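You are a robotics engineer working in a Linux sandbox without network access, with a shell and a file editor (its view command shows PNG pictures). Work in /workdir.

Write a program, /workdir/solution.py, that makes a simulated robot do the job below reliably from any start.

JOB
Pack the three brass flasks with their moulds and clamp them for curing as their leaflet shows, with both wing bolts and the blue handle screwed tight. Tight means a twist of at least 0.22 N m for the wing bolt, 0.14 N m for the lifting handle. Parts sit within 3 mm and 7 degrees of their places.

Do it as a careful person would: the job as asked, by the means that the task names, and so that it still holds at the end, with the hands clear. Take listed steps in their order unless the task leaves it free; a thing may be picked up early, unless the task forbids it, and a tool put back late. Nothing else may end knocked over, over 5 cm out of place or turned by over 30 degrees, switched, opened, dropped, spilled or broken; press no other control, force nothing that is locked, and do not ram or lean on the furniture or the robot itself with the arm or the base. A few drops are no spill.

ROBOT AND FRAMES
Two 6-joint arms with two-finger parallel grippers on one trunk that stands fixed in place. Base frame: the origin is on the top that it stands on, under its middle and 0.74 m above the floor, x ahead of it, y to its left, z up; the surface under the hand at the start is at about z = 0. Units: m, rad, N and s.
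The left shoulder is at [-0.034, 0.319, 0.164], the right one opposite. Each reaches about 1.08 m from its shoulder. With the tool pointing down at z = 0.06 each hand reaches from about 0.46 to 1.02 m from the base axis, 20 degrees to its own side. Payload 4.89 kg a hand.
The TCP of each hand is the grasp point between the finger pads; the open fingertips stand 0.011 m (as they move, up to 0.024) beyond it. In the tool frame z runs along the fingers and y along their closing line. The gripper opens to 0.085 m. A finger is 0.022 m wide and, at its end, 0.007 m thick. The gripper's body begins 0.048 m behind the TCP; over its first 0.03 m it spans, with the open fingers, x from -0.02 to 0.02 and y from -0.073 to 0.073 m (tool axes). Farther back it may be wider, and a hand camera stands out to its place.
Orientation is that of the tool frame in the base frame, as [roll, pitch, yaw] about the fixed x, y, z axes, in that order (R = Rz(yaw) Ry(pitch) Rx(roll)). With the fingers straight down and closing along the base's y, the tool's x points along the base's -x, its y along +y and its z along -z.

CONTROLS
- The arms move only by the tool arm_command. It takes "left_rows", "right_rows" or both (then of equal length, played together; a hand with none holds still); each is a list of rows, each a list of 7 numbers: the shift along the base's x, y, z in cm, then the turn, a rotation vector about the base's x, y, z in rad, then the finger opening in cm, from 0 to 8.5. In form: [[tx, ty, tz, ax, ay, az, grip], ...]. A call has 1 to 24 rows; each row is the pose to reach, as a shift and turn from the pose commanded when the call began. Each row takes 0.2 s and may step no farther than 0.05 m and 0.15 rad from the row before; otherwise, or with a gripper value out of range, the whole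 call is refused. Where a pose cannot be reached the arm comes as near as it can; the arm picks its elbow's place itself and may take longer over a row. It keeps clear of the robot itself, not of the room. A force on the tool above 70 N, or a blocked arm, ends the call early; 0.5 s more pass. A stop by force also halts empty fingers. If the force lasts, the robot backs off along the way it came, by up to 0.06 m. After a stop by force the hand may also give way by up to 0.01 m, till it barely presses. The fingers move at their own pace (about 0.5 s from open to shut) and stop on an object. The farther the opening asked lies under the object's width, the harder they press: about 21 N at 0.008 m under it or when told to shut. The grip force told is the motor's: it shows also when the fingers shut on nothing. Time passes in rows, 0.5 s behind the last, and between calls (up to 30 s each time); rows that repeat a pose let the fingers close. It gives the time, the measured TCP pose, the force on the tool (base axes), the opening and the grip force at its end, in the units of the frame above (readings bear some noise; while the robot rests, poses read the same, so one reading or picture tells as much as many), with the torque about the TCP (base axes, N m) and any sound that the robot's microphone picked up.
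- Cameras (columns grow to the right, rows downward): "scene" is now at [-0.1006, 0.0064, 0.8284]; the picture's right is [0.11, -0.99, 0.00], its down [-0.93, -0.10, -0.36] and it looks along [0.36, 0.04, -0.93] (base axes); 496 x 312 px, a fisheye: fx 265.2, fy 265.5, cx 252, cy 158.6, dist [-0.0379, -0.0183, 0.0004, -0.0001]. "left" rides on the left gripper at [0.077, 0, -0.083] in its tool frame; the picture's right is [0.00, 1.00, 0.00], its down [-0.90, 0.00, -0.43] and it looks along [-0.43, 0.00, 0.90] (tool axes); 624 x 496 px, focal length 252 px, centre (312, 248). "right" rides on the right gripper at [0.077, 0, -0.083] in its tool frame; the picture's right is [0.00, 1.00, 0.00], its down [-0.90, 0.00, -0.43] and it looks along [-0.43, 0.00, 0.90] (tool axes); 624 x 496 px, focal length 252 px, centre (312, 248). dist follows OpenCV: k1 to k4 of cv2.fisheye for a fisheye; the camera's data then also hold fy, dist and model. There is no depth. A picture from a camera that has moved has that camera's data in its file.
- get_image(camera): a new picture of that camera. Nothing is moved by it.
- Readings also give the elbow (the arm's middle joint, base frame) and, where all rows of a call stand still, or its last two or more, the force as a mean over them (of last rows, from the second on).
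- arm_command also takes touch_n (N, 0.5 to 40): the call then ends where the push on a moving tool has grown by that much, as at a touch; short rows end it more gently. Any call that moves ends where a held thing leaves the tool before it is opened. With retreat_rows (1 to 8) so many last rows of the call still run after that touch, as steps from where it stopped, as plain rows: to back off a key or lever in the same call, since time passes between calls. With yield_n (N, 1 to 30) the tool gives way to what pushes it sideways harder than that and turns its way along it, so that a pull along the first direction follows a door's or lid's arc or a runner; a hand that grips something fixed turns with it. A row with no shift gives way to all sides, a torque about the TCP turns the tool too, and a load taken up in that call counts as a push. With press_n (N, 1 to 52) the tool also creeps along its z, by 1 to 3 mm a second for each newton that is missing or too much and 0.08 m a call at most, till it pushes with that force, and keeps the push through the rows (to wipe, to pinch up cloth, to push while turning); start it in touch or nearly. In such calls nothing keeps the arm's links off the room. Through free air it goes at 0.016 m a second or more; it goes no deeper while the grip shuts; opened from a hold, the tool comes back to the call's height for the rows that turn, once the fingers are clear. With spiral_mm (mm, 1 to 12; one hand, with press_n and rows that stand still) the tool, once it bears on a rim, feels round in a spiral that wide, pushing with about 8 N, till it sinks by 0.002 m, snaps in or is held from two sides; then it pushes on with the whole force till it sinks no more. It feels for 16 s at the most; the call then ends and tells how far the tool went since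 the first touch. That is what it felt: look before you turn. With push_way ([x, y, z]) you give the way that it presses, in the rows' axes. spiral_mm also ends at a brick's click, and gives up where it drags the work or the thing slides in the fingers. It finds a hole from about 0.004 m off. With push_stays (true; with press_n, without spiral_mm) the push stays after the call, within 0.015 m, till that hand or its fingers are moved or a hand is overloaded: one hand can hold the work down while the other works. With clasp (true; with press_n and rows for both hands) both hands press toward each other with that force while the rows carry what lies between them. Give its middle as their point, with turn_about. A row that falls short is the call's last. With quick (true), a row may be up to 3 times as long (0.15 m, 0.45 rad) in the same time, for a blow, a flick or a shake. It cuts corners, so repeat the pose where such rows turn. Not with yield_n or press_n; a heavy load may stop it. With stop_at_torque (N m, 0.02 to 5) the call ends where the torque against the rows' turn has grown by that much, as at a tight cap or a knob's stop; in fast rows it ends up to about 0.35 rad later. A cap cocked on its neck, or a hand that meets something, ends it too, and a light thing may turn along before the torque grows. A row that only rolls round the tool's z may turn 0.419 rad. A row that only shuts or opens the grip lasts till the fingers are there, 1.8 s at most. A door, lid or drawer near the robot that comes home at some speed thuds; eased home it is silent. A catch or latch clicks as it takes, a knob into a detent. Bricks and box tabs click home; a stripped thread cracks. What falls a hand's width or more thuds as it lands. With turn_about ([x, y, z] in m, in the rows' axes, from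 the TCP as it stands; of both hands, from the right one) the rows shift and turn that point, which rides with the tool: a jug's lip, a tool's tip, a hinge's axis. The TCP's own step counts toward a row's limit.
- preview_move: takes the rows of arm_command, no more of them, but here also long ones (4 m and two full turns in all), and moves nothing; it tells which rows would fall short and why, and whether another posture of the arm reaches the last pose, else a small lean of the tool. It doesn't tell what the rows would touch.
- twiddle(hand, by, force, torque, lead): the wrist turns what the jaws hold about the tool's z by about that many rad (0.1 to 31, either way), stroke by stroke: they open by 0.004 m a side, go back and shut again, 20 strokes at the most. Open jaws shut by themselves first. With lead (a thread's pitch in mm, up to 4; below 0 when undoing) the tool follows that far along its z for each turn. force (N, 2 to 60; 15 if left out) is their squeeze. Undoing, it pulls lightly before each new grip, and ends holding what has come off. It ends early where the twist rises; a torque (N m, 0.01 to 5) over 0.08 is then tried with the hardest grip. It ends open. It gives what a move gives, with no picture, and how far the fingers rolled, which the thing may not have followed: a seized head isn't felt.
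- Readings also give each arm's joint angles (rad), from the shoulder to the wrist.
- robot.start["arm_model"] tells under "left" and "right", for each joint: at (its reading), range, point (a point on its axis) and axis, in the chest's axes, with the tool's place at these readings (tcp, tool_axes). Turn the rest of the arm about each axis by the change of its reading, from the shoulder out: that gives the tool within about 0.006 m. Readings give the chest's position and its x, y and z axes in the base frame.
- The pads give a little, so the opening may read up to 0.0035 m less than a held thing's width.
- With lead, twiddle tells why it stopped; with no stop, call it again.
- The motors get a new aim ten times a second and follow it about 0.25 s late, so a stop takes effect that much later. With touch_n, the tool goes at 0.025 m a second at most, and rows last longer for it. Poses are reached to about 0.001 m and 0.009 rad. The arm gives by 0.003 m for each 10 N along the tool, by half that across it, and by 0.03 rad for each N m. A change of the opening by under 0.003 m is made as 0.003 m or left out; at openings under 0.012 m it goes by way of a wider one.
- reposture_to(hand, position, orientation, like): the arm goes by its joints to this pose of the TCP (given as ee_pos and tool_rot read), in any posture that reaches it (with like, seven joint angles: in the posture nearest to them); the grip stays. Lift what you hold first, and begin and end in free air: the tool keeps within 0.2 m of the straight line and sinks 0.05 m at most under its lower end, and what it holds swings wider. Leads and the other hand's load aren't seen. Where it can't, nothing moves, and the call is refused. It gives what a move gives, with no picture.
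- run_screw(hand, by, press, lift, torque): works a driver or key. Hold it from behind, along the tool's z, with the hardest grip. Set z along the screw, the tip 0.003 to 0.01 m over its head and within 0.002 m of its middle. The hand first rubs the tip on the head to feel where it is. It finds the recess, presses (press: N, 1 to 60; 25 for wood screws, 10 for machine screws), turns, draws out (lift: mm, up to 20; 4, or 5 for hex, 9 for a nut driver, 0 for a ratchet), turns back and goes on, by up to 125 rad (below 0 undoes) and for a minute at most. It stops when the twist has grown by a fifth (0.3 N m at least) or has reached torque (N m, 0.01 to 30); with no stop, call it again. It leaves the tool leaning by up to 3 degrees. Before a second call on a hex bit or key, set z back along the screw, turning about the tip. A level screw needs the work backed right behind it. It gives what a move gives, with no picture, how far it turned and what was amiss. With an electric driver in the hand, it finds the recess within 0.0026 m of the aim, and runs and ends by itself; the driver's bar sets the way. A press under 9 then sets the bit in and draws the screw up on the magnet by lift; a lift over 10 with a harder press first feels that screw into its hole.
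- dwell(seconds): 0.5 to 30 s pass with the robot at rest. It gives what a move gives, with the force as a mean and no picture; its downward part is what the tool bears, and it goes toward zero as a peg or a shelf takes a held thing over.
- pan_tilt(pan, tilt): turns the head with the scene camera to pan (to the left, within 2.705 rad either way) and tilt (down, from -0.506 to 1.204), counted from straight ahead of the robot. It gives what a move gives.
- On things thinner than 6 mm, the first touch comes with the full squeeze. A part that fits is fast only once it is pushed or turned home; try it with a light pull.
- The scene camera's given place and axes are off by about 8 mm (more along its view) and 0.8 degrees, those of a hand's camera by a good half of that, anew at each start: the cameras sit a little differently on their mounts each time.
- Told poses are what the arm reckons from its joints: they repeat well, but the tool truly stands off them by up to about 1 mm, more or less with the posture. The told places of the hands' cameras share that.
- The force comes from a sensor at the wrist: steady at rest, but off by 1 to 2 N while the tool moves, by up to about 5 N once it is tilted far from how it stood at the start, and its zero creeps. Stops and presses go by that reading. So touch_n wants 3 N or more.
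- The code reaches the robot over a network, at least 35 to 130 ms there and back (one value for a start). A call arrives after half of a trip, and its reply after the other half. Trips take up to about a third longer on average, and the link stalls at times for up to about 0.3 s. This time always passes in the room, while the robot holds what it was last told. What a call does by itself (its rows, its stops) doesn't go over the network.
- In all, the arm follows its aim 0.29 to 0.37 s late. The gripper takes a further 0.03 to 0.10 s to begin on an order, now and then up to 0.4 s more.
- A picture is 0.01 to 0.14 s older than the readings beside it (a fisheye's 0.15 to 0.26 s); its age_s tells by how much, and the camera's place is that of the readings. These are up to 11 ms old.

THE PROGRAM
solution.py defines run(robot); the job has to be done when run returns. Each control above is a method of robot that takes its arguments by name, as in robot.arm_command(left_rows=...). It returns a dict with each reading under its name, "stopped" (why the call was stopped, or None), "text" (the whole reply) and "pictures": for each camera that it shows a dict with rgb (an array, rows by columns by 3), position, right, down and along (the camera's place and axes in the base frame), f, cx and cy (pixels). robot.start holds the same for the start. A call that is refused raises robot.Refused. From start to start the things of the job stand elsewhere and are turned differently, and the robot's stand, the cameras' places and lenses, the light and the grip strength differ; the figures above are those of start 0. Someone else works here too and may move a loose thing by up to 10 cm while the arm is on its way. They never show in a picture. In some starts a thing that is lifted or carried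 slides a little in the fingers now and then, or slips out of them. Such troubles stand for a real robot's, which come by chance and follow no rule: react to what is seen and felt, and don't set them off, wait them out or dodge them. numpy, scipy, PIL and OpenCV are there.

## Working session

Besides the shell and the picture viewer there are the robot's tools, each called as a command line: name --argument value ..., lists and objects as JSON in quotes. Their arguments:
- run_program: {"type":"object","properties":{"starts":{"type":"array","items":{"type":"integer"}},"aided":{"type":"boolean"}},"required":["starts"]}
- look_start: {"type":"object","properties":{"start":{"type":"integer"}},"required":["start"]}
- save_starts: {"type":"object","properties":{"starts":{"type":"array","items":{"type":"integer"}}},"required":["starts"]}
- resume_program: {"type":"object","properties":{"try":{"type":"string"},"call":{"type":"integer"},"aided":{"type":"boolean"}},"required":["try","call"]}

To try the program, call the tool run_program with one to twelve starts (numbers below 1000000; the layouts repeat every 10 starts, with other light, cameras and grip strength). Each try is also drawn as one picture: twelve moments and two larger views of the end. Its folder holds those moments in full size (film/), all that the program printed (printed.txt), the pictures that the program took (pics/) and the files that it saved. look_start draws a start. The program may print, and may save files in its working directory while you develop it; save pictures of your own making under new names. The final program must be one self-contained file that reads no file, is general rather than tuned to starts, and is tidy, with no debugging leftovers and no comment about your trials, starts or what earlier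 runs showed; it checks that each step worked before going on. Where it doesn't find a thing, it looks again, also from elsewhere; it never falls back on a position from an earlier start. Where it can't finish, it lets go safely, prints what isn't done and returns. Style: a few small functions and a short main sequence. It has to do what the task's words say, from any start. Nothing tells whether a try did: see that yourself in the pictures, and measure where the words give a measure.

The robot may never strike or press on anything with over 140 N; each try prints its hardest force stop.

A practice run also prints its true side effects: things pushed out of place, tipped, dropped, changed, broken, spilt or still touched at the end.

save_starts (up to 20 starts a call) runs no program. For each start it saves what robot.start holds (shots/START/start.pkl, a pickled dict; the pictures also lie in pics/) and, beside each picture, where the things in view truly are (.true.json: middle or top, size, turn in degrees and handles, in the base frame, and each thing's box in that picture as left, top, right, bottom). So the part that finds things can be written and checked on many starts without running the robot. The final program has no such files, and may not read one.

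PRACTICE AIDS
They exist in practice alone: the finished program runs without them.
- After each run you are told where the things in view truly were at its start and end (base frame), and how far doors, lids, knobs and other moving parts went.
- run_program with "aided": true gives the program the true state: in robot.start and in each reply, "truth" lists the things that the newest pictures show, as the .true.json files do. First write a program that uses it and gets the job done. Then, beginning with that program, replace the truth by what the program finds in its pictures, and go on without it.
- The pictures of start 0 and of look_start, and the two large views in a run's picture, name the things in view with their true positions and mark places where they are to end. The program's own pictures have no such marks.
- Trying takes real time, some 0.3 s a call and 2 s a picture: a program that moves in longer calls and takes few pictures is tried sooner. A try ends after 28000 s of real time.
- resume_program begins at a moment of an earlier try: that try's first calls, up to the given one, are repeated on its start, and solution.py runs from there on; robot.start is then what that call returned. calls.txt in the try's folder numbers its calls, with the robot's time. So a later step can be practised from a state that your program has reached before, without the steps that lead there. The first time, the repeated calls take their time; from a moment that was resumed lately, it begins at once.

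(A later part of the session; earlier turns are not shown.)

run_program --starts '[82,83,84,86,87,88,89,90,91,95]'

```text
start 82: the program ran to its end; ended at 1102 s after 663 calls; force stops 0; side effects: none; picture: runs/054_start82/film.png
truly, at the start (base frame, m): flask clamp base middle [0.254, -0.151, 0.031], turned -108.0 degrees; lower flask half middle [0.24, 0.003, 0.015], turned -110.0 degrees; bridge mould middle [0.344, 0.12, 0.013], turned -96.0 degrees; upper flask half middle [0.251, -0.294, 0.009], turned -88.0 degrees; flask lid middle [0.141, -0.298, 0.006], turned -113.0 degrees; lower flask half middle [0.343, 0.007, 0.015], turned -92.0 degrees; bridge mould middle [0.408, 0.122, 0.013], turned -74.0 degrees; upper flask half middle [0.331, -0.321, 0.009], turned -102.0 degrees; flask lid middle [0.227, -0.454, 0.006], turned -119.0 degrees; lower flask half middle [0.408, -0.005, 0.015], turned -89.0 degrees; bridge mould middle [0.147, 0.037, 0.013], turned -100.0 degrees; upper flask half middle [0.477, -0.086, 0.009], turned -91.0 degrees; flask lid middle [0.472, -0.234, 0.006], turned -92.0 degrees; pressure plate middle [0.41, -0.198, 0.01], turned -89.0 degrees; clamp spring middle [0.413, -0.088, 0.013], turned -83.0 degrees; clamp spring middle [0.483, 0.072, 0.013], turned -71.0 degrees
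truly, at the end (base frame, m): flask clamp base middle [0.254, -0.151, 0.031], turned -107.0 degrees; lower flask half middle [0.255, -0.151, 0.112], turned -106.0 degrees; upper flask half middle [0.255, -0.151, 0.039], turned -108.0 degrees; flask lid middle [0.255, -0.152, 0.094], turned -107.0 degrees; lower flask half middle [0.254, -0.151, 0.026], turned -108.0 degrees; upper flask half middle [0.255, -0.15, 0.125], turned -106.0 degrees; flask lid middle [0.255, -0.15, 0.051], turned -108.0 degrees; lower flask half middle [0.255, -0.152, 0.069], turned -108.0 degrees; upper flask half middle [0.255, -0.152, 0.082], turned -108.0 degrees; flask lid middle [0.255, -0.151, 0.137], turned -105.0 degrees; pressure plate middle [0.254, -0.151, 0.151], turned -108.0 degrees; clamp spring middle [0.236, -0.208, 0.168], turned -71.0 degrees; clamp spring middle [0.272, -0.094, 0.168], turned -87.0 degrees; wing bolt middle [0.272, -0.093, 0.128], turned -72.0 degrees; wing bolt middle [0.236, -0.208, 0.128], turned -87.0 degrees; lifting handle middle [0.254, -0.151, 0.177], turned -108.0 degrees
Looking again: the fingers met something beside the upper half.
Done.

start 83: the program ran to its end; ended at 1550 s after 830 calls; force stops 0; side effects: none; picture: runs/054_start83/film.png
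truly, at the start (base frame, m): flask clamp base middle [0.286, -0.16, 0.031], turned -92.0 degrees; lower flask half middle [0.192, -0.033, 0.015], turned -111.0 degrees; bridge mould middle [0.341, 0.121, 0.013], turned -77.0 degrees; upper flask half middle [0.129, -0.171, 0.009], turned -87.0 degrees; flask lid middle [0.229, -0.435, 0.006], turned -83.0 degrees; lower flask half middle [0.276, -0.011, 0.015], turned -83.0 degrees; bridge mould middle [0.409, 0.107, 0.013], turned -101.0 degrees; upper flask half middle [0.367, -0.319, 0.009], turned -57.0 degrees; flask lid middle [0.33, -0.446, 0.006], turned -75.0 degrees; lower flask half middle [0.389, 0.003, 0.015], turned -93.0 degrees; bridge mould middle [0.237, 0.145, 0.013], turned -74.0 degrees; upper flask half middle [0.487, -0.098, 0.009], turned -90.0 degrees; flask lid middle [0.486, -0.222, 0.006], turned -91.0 degrees; pressure plate middle [0.409, -0.17, 0.01], turned -87.0 degrees; clamp spring middle [0.454, -0.014, 0.013], turned -90.0 degrees; clamp spring middle [0.453, 0.031, 0.013], turned -82.0 degrees
truly, at the end (base frame, m): flask clamp base middle [0.287, -0.16, 0.031], turned -92.0 degrees; lower flask half middle [0.287, -0.161, 0.069], turned -92.0 degrees; upper flask half middle [0.287, -0.161, 0.082], turned -92.0 degrees; flask lid middle [0.286, -0.16, 0.137], turned -91.0 degrees; lower flask half middle [0.287, -0.16, 0.026], turned -92.0 degrees; upper flask half middle [0.287, -0.159, 0.039], turned -92.0 degrees; flask lid middle [0.287, -0.16, 0.051], turned -92.0 degrees; lower flask half middle [0.287, -0.16, 0.112], turned -91.0 degrees; upper flask half middle [0.287, -0.16, 0.125], turned -91.0 degrees; flask lid middle [0.287, -0.161, 0.094], turned -92.0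 degrees; pressure plate middle [0.286, -0.16, 0.151], turned -92.0 degrees; clamp spring middle [0.289, -0.101, 0.168], turned -91.0 degrees; clamp spring middle [0.284, -0.22, 0.168], turned -80.0 degrees; wing bolt middle [0.289, -0.1, 0.128], turned -62.0 degrees; wing bolt middle [0.284, -0.22, 0.128], turned -66.0 degrees; lifting handle middle [0.286, -0.16, 0.177], turned -104.0 degrees
Looking again: the arm fell short.
Looking again: the lid had to be slid out of a cramped place.
Looking again: the left hand does not hold its part.
Looking again: the left hand does not hold its part.
Looking again: the left hand does not hold its part.
Done.

start 84: the program ran to its end; ended at 1128 s after 670 calls; force stops 0; side effects: none; picture: runs/054_start84/film.png
truly, at the start (base frame, m): flask clamp base middle [0.258, -0.157, 0.031], turned -91.0 degrees; lower flask half middle [0.161, -0.101, 0.015], turned -90.0 degrees; bridge mould middle [0.439, 0.028, 0.013], turned -80.0 degrees; upper flask half middle [0.185, -0.312, 0.009], turned -84.0 degrees; flask lid middle [0.261, -0.456, 0.006], turned -97.0 degrees; lower flask half middle [0.253, 0.006, 0.015], turned -88.0 degrees; bridge mould middle [0.409, 0.109, 0.013], turned -89.0 degrees; upper flask half middle [0.334, -0.312, 0.009], turned -91.0 degrees; flask lid middle [0.345, -0.451, 0.006], turned -92.0 degrees; lower flask half middle [0.365, 0.004, 0.015], turned -99.0 degrees; bridge mould middle [0.168, 0.08, 0.013], turned -96.0 degrees; upper flask half middle [0.46, -0.119, 0.009], turned -88.0 degrees; flask lid middle [0.483, -0.229, 0.006], turned -90.0 degrees; pressure plate middle [0.384, -0.153, 0.01], turned -96.0 degrees; clamp spring middle [0.446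, -0.035, 0.013], turned -92.0 degrees; clamp spring middle [0.462, 0.133, 0.013], turned -78.0 degrees
truly, at the end (base frame, m): flask clamp base middle [0.258, -0.157, 0.031], turned -91.0 degrees; lower flask half middle [0.258, -0.157, 0.112], turned -91.0 degrees; upper flask half middle [0.258, -0.157, 0.039], turned -91.0 degrees; flask lid middle [0.258, -0.157, 0.051], turned -91.0 degrees; lower flask half middle [0.258, -0.157, 0.026], turned -91.0 degrees; upper flask half middle [0.258, -0.158, 0.125], turned -91.0 degrees; flask lid middle [0.258, -0.157, 0.094], turned -91.0 degrees; lower flask half middle [0.258, -0.158, 0.069], turned -92.0 degrees; upper flask half middle [0.258, -0.158, 0.082], turned -92.0 degrees; flask lid middle [0.258, -0.158, 0.137], turned -90.0 degrees; pressure plate middle [0.258, -0.158, 0.151], turned -91.0 degrees; clamp spring middle [0.259, -0.098, 0.168], turned -99.0 degrees; clamp spring middle [0.257, -0.217, 0.168], turned -87.0 degrees; wing bolt middle [0.259, -0.097, 0.128], turned -69.0 degrees; wing bolt middle [0.257, -0.217, 0.128], turned -50.0 degrees; lifting handle middle [0.258, -0.158, 0.177], turned -50.0 degrees
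Looking again: the blue mould is not where it should be.
Done.

start 86: the program ran to its end; ended at 1495 s after 760 calls; force stops 0; side effects: none; picture: runs/054_start86/film.png
truly, at the start (base frame, m): flask clamp base middle [0.286, -0.361, 0.031], turned -80.0 degrees; lower flask half middle [0.18, -0.293, 0.015], turned -97.0 degrees; bridge mould middle [0.325, -0.092, 0.013], turned -106.0 degrees; upper flask half middle [0.192, -0.491, 0.009], turned -86.0 degrees; flask lid middle [0.18, -0.648, 0.006], turned -74.0 degrees; lower flask half middle [0.281, -0.205, 0.015], turned -104.0 degrees; bridge mould middle [0.442, -0.088, 0.013], turned -96.0 degrees; upper flask half middle [0.277, -0.511, 0.009], turned -84.0 degrees; flask lid middle [0.308, -0.626, 0.006], turned -101.0 degrees; lower flask half middle [0.384, -0.199, 0.015], turned -88.0 degrees; bridge mould middle [0.151, -0.17, 0.013], turned -109.0 degrees; upper flask half middle [0.473, -0.291, 0.009], turned -90.0 degrees; flask lid middle [0.488, -0.413, 0.006], turned -84.0 degrees; pressure plate middle [0.399, -0.361, 0.01], turned -87.0 degrees; clamp spring middle [0.476, -0.209, 0.013], turned -98.0 degrees; clamp spring middle [0.467, -0.163, 0.013], turned -82.0 degrees
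truly, at the end (base frame, m): flask clamp base middle [0.285, -0.361, 0.031], turned -80.0 degrees; lower flask half middle [0.285, -0.361, 0.069], turned -81.0 degrees; upper flask half middle [0.285, -0.361, 0.082], turned -81.0 degrees; flask lid middle [0.285, -0.361, 0.051], turned -81.0 degrees; lower flask half middle [0.286, -0.362, 0.026], turned -81.0 degrees; upper flask half middle [0.286, -0.362, 0.039], turned -81.0 degrees; flask lid middle [0.286, -0.362, 0.094], turned -81.0 degrees; lower flask half middle [0.285, -0.362, 0.112], turned -80.0 degrees; upper flask half middle [0.285, -0.362, 0.125], turned -80.0 degrees; flask lid middle [0.285, -0.362, 0.137], turned -79.0 degrees; pressure plate middle [0.285, -0.362, 0.151], turned -80.0 degrees; clamp spring middle [0.296, -0.421, 0.168], turned -82.0 degrees; clamp spring middle [0.274, -0.303, 0.168], turned -74.0 degrees; wing bolt middle [0.275, -0.302, 0.128], turned -43.0 degrees; wing bolt middle [0.296, -0.42, 0.128], turned -72.0 degrees; lifting handle middle [0.285, -0.362, 0.177], turned -95.0 degrees
Looking again: the fingers met something beside the lid.
Looking again: the upper half had to be slid out of a cramped place.
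Done.

start 87: the program ran to its end; ended at 1276 s after 756 calls; force stops 0; side effects: none; picture: runs/054_start87/film.png
truly, at the start (base frame, m): flask clamp base middle [0.297, -0.155, 0.031], turned -77.0 degrees; lower flask half middle [0.118, -0.056, 0.015], turned -64.0 degrees; bridge mould middle [0.364, 0.131, 0.013], turned -87.0 degrees; upper flask half middle [0.175, -0.325, 0.009], turned -119.0 degrees; flask lid middle [0.209, -0.465, 0.006], turned -109.0 degrees; lower flask half middle [0.327, 0.001, 0.015], turned -113.0 degrees; bridge mould middle [0.433, 0.114, 0.013], turned -95.0 degrees; upper flask half middle [0.307, -0.313, 0.009], turned -84.0 degrees; flask lid middle [0.317, -0.428, 0.006], turned -108.0 degrees; lower flask half middle [0.415, -0.004, 0.015], turned -88.0 degrees; bridge mould middle [0.206, 0.126, 0.013], turned -73.0 degrees; upper flask half middle [0.475, -0.109, 0.009], turned -89.0 degrees; flask lid middle [0.465, -0.226, 0.006], turned -93.0 degrees; pressure plate middle [0.398, -0.194, 0.01], turned -95.0 degrees; clamp spring middle [0.48, -0.018, 0.013], turned -124.0 degrees; clamp spring middle [0.479, 0.035, 0.013], turned -86.0 degrees
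truly, at the end (base frame, m): flask clamp base middle [0.297, -0.155, 0.031], turned -78.0 degrees; lower flask half middle [0.297, -0.154, 0.112], turned -77.0 degrees; upper flask half middle [0.298, -0.155, 0.039], turned -78.0 degrees; flask lid middle [0.298, -0.155, 0.051], turned -77.0 degrees; lower flask half middle [0.298, -0.155, 0.026], turned -77.0 degrees; upper flask half middle [0.297, -0.154, 0.125], turned -77.0 degrees; flask lid middle [0.298, -0.155, 0.094], turned -78.0 degrees; lower flask half middle [0.298, -0.155, 0.069], turned -78.0 degrees; upper flask half middle [0.298, -0.155, 0.082], turned -78.0 degrees; flask lid middle [0.297, -0.155, 0.137], turned -76.0 degrees; pressure plate middle [0.297, -0.155, 0.151], turned -78.0 degrees; clamp spring middle [0.31, -0.214, 0.168], turned -101.0 degrees; clamp spring middle [0.285, -0.097, 0.168], turned -73.0 degrees; wing bolt middle [0.284, -0.096, 0.128], turned -42.0 degrees; wing bolt middle [0.31, -0.213, 0.128], turned -37.0 degrees; lifting handle middle [0.297, -0.155, 0.177], turned -70.0 degrees
Looking again: the lower half is not where it should be.
Looking again: the left hand does not hold its part.
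Looking again: the lid had to be slid out of a cramped place.
Done.

start 88: the program ran to its end; ended at 1138 s after 667 calls; force stops 0; side effects: none; picture: runs/054_start88/film.png
truly, at the start (base frame, m): flask clamp base middle [0.312, -0.159, 0.031], turned -91.0 degrees; lower flask half middle [0.142, -0.046, 0.015], turned -100.0 degrees; bridge mould middle [0.419, 0.046, 0.013], turned -84.0 degrees; upper flask half middle [0.191, -0.273, 0.009], turned -60.0 degrees; flask lid middle [0.266, -0.429, 0.006], turned -92.0 degrees; lower flask half middle [0.22, -0.022, 0.015], turned -99.0 degrees; bridge mould middle [0.41, 0.134, 0.013], turned -77.0 degrees; upper flask half middle [0.325, -0.297, 0.009], turned -86.0 degrees; flask lid middle [0.405, -0.405, 0.006], turned -98.0 degrees; lower flask half middle [0.396, -0.05, 0.015], turned -89.0 degrees; bridge mould middle [0.22, 0.085, 0.013], turned -68.0 degrees; upper flask half middle [0.472, -0.063, 0.009], turned -87.0 degrees; flask lid middle [0.48, -0.214, 0.006], turned -82.0 degrees; pressure plate middle [0.4, -0.188, 0.01], turned -96.0 degrees; clamp spring middle [0.501, 0.013, 0.013], turned -79.0 degrees; clamp spring middle [0.488, 0.099, 0.013], turned -100.0 degrees
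truly, at the end (base frame, m): flask clamp base middle [0.312, -0.159, 0.031], turned -91.0 degrees; lower flask half middle [0.312, -0.159, 0.026], turned -91.0 degrees; upper flask half middle [0.312, -0.159, 0.039], turned -91.0 degrees; flask lid middle [0.311, -0.16, 0.137], turned -90.0 degrees; lower flask half middle [0.312, -0.16, 0.069], turned -91.0 degrees; upper flask half middle [0.312, -0.16, 0.082], turned -91.0 degrees; flask lid middle [0.312, -0.159, 0.051], turned -91.0 degrees; lower flask half middle [0.312, -0.16, 0.112], turned -90.0 degrees; upper flask half middle [0.312, -0.16, 0.125], turned -90.0 degrees; flask lid middle [0.312, -0.16, 0.094], turned -91.0 degrees; pressure plate middle [0.312, -0.16, 0.151], turned -91.0 degrees; clamp spring middle [0.492, 0.043, 0.01], turned -151.0 degrees; clamp spring middle [0.31, -0.22, 0.168], turned -108.0 degrees; wing bolt middle [0.313, -0.099, 0.128], turned -1.0 degrees; wing bolt middle [0.311, -0.219, 0.128], turned -81.0 degrees; lifting handle middle [0.312, -0.16, 0.177], turned -94.0 degrees
Looking again: the left hand does not hold its part.
Done.

start 89: the program ran to its end; ended at 1058 s after 628 calls; force stops 0; side effects: none; picture: runs/054_start89/film.png
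truly, at the start (base frame, m): flask clamp base middle [0.263, -0.154, 0.031], turned -100.0 degrees; lower flask half middle [0.142, -0.019, 0.015], turned -98.0 degrees; bridge mould middle [0.311, 0.116, 0.013], turned -80.0 degrees; upper flask half middle [0.198, -0.314, 0.009], turned -103.0 degrees; flask lid middle [0.216, -0.447, 0.006], turned -114.0 degrees; lower flask half middle [0.278, 0.0, 0.015], turned -77.0 degrees; bridge mould middle [0.42, 0.116, 0.013], turned -102.0 degrees; upper flask half middle [0.309, -0.311, 0.009], turned -91.0 degrees; flask lid middle [0.313, -0.44, 0.006], turned -99.0 degrees; lower flask half middle [0.383, 0.0, 0.015], turned -78.0 degrees; bridge mould middle [0.184, 0.111, 0.013], turned -57.0 degrees; upper flask half middle [0.471, -0.157, 0.009], turned -96.0 degrees; flask lid middle [0.491, -0.278, 0.006], turned -87.0 degrees; pressure plate middle [0.4, -0.143, 0.01], turned -84.0 degrees; clamp spring middle [0.511, -0.065, 0.013], turned -83.0 degrees; clamp spring middle [0.453, -0.031, 0.013], turned -62.0 degrees
truly, at the end (base frame, m): flask clamp base middle [0.263, -0.154, 0.031], turned -100.0 degrees; lower flask half middle [0.263, -0.154, 0.026], turned -100.0 degrees; upper flask half middle [0.263, -0.154, 0.039], turned -100.0 degrees; flask lid middle [0.263, -0.154, 0.051], turned -101.0 degrees; lower flask half middle [0.263, -0.155, 0.069], turned -100.0 degrees; upper flask half middle [0.263, -0.154, 0.082], turned -100.0 degrees; flask lid middle [0.263, -0.155, 0.094], turned -100.0 degrees; lower flask half middle [0.263, -0.154, 0.112], turned -99.0 degrees; upper flask half middle [0.263, -0.154, 0.125], turned -99.0 degrees; flask lid middle [0.263, -0.154, 0.137],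 turned -98.0 degrees; pressure plate middle [0.263, -0.154, 0.151], turned -100.0 degrees; clamp spring middle [0.253, -0.214, 0.168], turned -93.0 degrees; clamp spring middle [0.273, -0.095, 0.168], turned -79.0 degrees; wing bolt middle [0.273, -0.095, 0.128], turned -64.0 degrees; wing bolt middle [0.253, -0.213, 0.128], turned -76.0 degrees; lifting handle middle [0.263, -0.154, 0.177], turned -69.0 degrees
Done.

start 90: the program ran to its end; ended at 1184 s after 705 calls; force stops 0; side effects: none; picture: runs/054_start90/film.png
truly, at the start (base frame, m): flask clamp base middle [0.289, -0.143, 0.031], turned -95.0 degrees; lower flask half middle [0.129, -0.122, 0.015], turned -56.0 degrees; bridge mould middle [0.326, 0.129, 0.013], turned -81.0 degrees; upper flask half middle [0.178, -0.299, 0.009], turned -56.0 degrees; flask lid middle [0.228, -0.459, 0.006], turned -81.0 degrees; lower flask half middle [0.349, 0.005, 0.015], turned -83.0 degrees; bridge mould middle [0.407, 0.123, 0.013], turned -104.0 degrees; upper flask half middle [0.281, -0.317, 0.009], turned -99.0 degrees; flask lid middle [0.355, -0.468, 0.006], turned -68.0 degrees; lower flask half middle [0.419, -0.003, 0.015], turned -90.0 degrees; bridge mould middle [0.163, 0.111, 0.013], turned -114.0 degrees; upper flask half middle [0.495, -0.095, 0.009], turned -83.0 degrees; flask lid middle [0.457, -0.214, 0.006], turned -79.0 degrees; pressure plate middle [0.376, -0.156, 0.01], turned -96.0 degrees; clamp spring middle [0.478, 0.027, 0.013], turned -68.0 degrees; clamp spring middle [0.479, 0.126, 0.013], turned -75.0 degrees
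truly, at the end (base frame, m): flask clamp base middle [0.289, -0.142, 0.031], turned -95.0 degrees; lower flask half middle [0.29, -0.144, 0.069], turned -96.0 degrees; upper flask half middle [0.289, -0.143, 0.039], turned -95.0 degrees; flask lid middle [0.289, -0.142, 0.051], turned -95.0 degrees; lower flask half middle [0.289, -0.143, 0.112], turned -94.0 degrees; upper flask half middle [0.289, -0.143, 0.125], turned -94.0 degrees; flask lid middle [0.29, -0.143, 0.094], turned -95.0 degrees; lower flask half middle [0.289, -0.143, 0.026], turned -95.0 degrees; upper flask half middle [0.289, -0.143, 0.082], turned -96.0 degrees; flask lid middle [0.289, -0.142, 0.137], turned -93.0 degrees; pressure plate middle [0.289, -0.143, 0.151], turned -95.0 degrees; clamp spring middle [0.284, -0.202, 0.168], turned 48.0 degrees; clamp spring middle [0.294, -0.083, 0.168], turned -82.0 degrees; wing bolt middle [0.294, -0.083, 0.128], turned -74.0 degrees; wing bolt middle [0.283, -0.202, 0.128], turned -91.0 degrees; lifting handle middle [0.289, -0.143, 0.177], turned -96.0 degrees
Looking again: the left hand does not hold its part.
Looking again: the spring is not where it should be.
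Done.

start 91: the program ran to its end; ended at 1165 s after 689 calls; force stops 0; side effects: none; picture: runs/054_start91/film.png
truly, at the start (base frame, m): flask clamp base middle [0.268, -0.152, 0.031], turned -92.0 degrees; lower flask half middle [0.18, -0.043, 0.015], turned -93.0 degrees; bridge mould middle [0.329, 0.103, 0.013], turned -98.0 degrees; upper flask half middle [0.142, -0.266, 0.009], turned -108.0 degrees; flask lid middle [0.242, -0.438, 0.006], turned -111.0 degrees; lower flask half middle [0.266, -0.003, 0.015], turned -78.0 degrees; bridge mould middle [0.403, 0.129, 0.013], turned -107.0 degrees; upper flask half middle [0.347, -0.329, 0.009], turned -98.0 degrees; flask lid middle [0.367, -0.461, 0.006], turned -75.0 degrees; lower flask half middle [0.394, 0.005, 0.015], turned -86.0 degrees; bridge mould middle [0.164, 0.087, 0.013], turned -69.0 degrees; upper flask half middle [0.462, -0.081, 0.009], turned -89.0 degrees; flask lid middle [0.465, -0.217, 0.006], turned -77.0 degrees; pressure plate middle [0.364, -0.148, 0.01], turned -97.0 degrees; clamp spring middle [0.473, 0.013, 0.013], turned -81.0 degrees; clamp spring middle [0.494, 0.081, 0.013], turned -112.0 degrees
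truly, at the end (base frame, m): flask clamp base middle [0.268, -0.152, 0.031], turned -92.0 degrees; lower flask half middle [0.267, -0.152, 0.112], turned -91.0 degrees; upper flask half middle [0.267, -0.152, 0.039], turned -92.0 degrees; flask lid middle [0.268, -0.152, 0.051], turned -92.0 degrees; lower flask half middle [0.267, -0.152, 0.026], turned -92.0 degrees; upper flask half middle [0.267, -0.152, 0.125], turned -91.0 degrees; flask lid middle [0.268, -0.153, 0.094], turned -92.0 degrees; lower flask half middle [0.268, -0.152, 0.069], turned -92.0 degrees; upper flask half middle [0.268, -0.153, 0.082], turned -92.0 degrees; flask lid middle [0.267, -0.151, 0.137], turned -91.0 degrees; pressure plate middle [0.267, -0.152, 0.151], turned -91.0 degrees; clamp spring middle [0.266, -0.212, 0.168], turned -67.0 degrees; clamp spring middle [0.268, -0.092, 0.168], turned -114.0 degrees; wing bolt middle [0.269, -0.092, 0.128], turned -60.0 degrees; wing bolt middle [0.266, -0.212, 0.128], turned -51.0 degrees; lifting handle middle [0.267, -0.152, 0.177], turned -94.0 degrees
Looking again: the blue mould is not where it should be.
Looking again: the spring is not where it should be.
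Done.

start 95: the program ran to its end; ended at 1088 s after 666 calls; force stops 0; side effects: none; picture: runs/054_start95/film.png
truly, at the start (base frame, m): flask clamp base middle [0.265, -0.161, 0.031], turned -86.0 degrees; lower flask half middle [0.207, -0.016, 0.015], turned -77.0 degrees; bridge mould middle [0.313, 0.092, 0.013], turned -88.0 degrees; upper flask half middle [0.23, -0.306, 0.009], turned -92.0 degrees; flask lid middle [0.136, -0.303, 0.006], turned -98.0 degrees; lower flask half middle [0.32, -0.007, 0.015], turned -90.0 degrees; bridge mould middle [0.388, 0.135, 0.013], turned -91.0 degrees; upper flask half middle [0.319, -0.31, 0.009], turned -104.0 degrees; flask lid middle [0.295, -0.427, 0.006], turned -57.0 degrees; lower flask half middle [0.393, 0.005, 0.015], turned -99.0 degrees; bridge mould middle [0.127, -0.008, 0.013], turned -118.0 degrees; upper flask half middle [0.466, -0.072, 0.009], turned -86.0 degrees; flask lid middle [0.457, -0.212, 0.006], turned -98.0 degrees; pressure plate middle [0.361, -0.15, 0.01], turned -74.0 degrees; clamp spring middle [0.472, 0.028, 0.013], turned -88.0 degrees; clamp spring middle [0.467, 0.128, 0.013], turned -101.0 degrees
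truly, at the end (base frame, m): flask clamp base middle [0.265, -0.16, 0.031], turned -86.0 degrees; lower flask half middle [0.265, -0.161, 0.069], turned -87.0 degrees; upper flask half middle [0.265, -0.162, 0.082], turned -87.0 degrees; flask lid middle [0.265, -0.161, 0.051], turned -86.0 degrees; lower flask half middle [0.265, -0.161, 0.112], turned -85.0 degrees; upper flask half middle [0.265, -0.161, 0.039], turned -86.0 degrees; flask lid middle [0.265, -0.162, 0.094], turned -86.0 degrees; lower flask half middle [0.265, -0.161, 0.026], turned -86.0 degrees; upper flask half middle [0.264, -0.161, 0.125], turned -85.0 degrees; flask lid middle [0.264, -0.161, 0.137], turned -84.0 degrees; pressure plate middle [0.265, -0.161, 0.151], turned -86.0 degrees; clamp spring middle [0.261, -0.101, 0.168], turned -84.0 degrees; clamp spring middle [0.268, -0.221, 0.168], turned -94.0 degrees; wing bolt middle [0.261, -0.101, 0.128], turned -61.0 degrees; wing bolt middle [0.269, -0.22, 0.128], turned -70.0 degrees; lifting handle middle [0.265, -0.161, 0.177], turned -56.0 degrees
Looking again: the left hand does not hold its part.
Done.
```

```bash
cd /workdir; ls runs | tail -15; ls runs/054_start88; ls runs/054_start88/pics | wc -l; cat runs/054_start88/printed.txt; wc -l runs/054_start88/calls.txt; md5sum solution.py
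```

```text
052_start77
052_start80
052_start81
052_start85
053_start76
054_start82
054_start83
054_start84
054_start86
054_start87
054_start88
054_start89
054_start90
054_start91
054_start95
calls.txt
film
film.png
pics
printed.txt
solution.py
202
Looking again: the left hand does not hold its part.
Done.
667 runs/054_start88/calls.txt
33569715e79271850fec4b3c941f049b  solution.py
```

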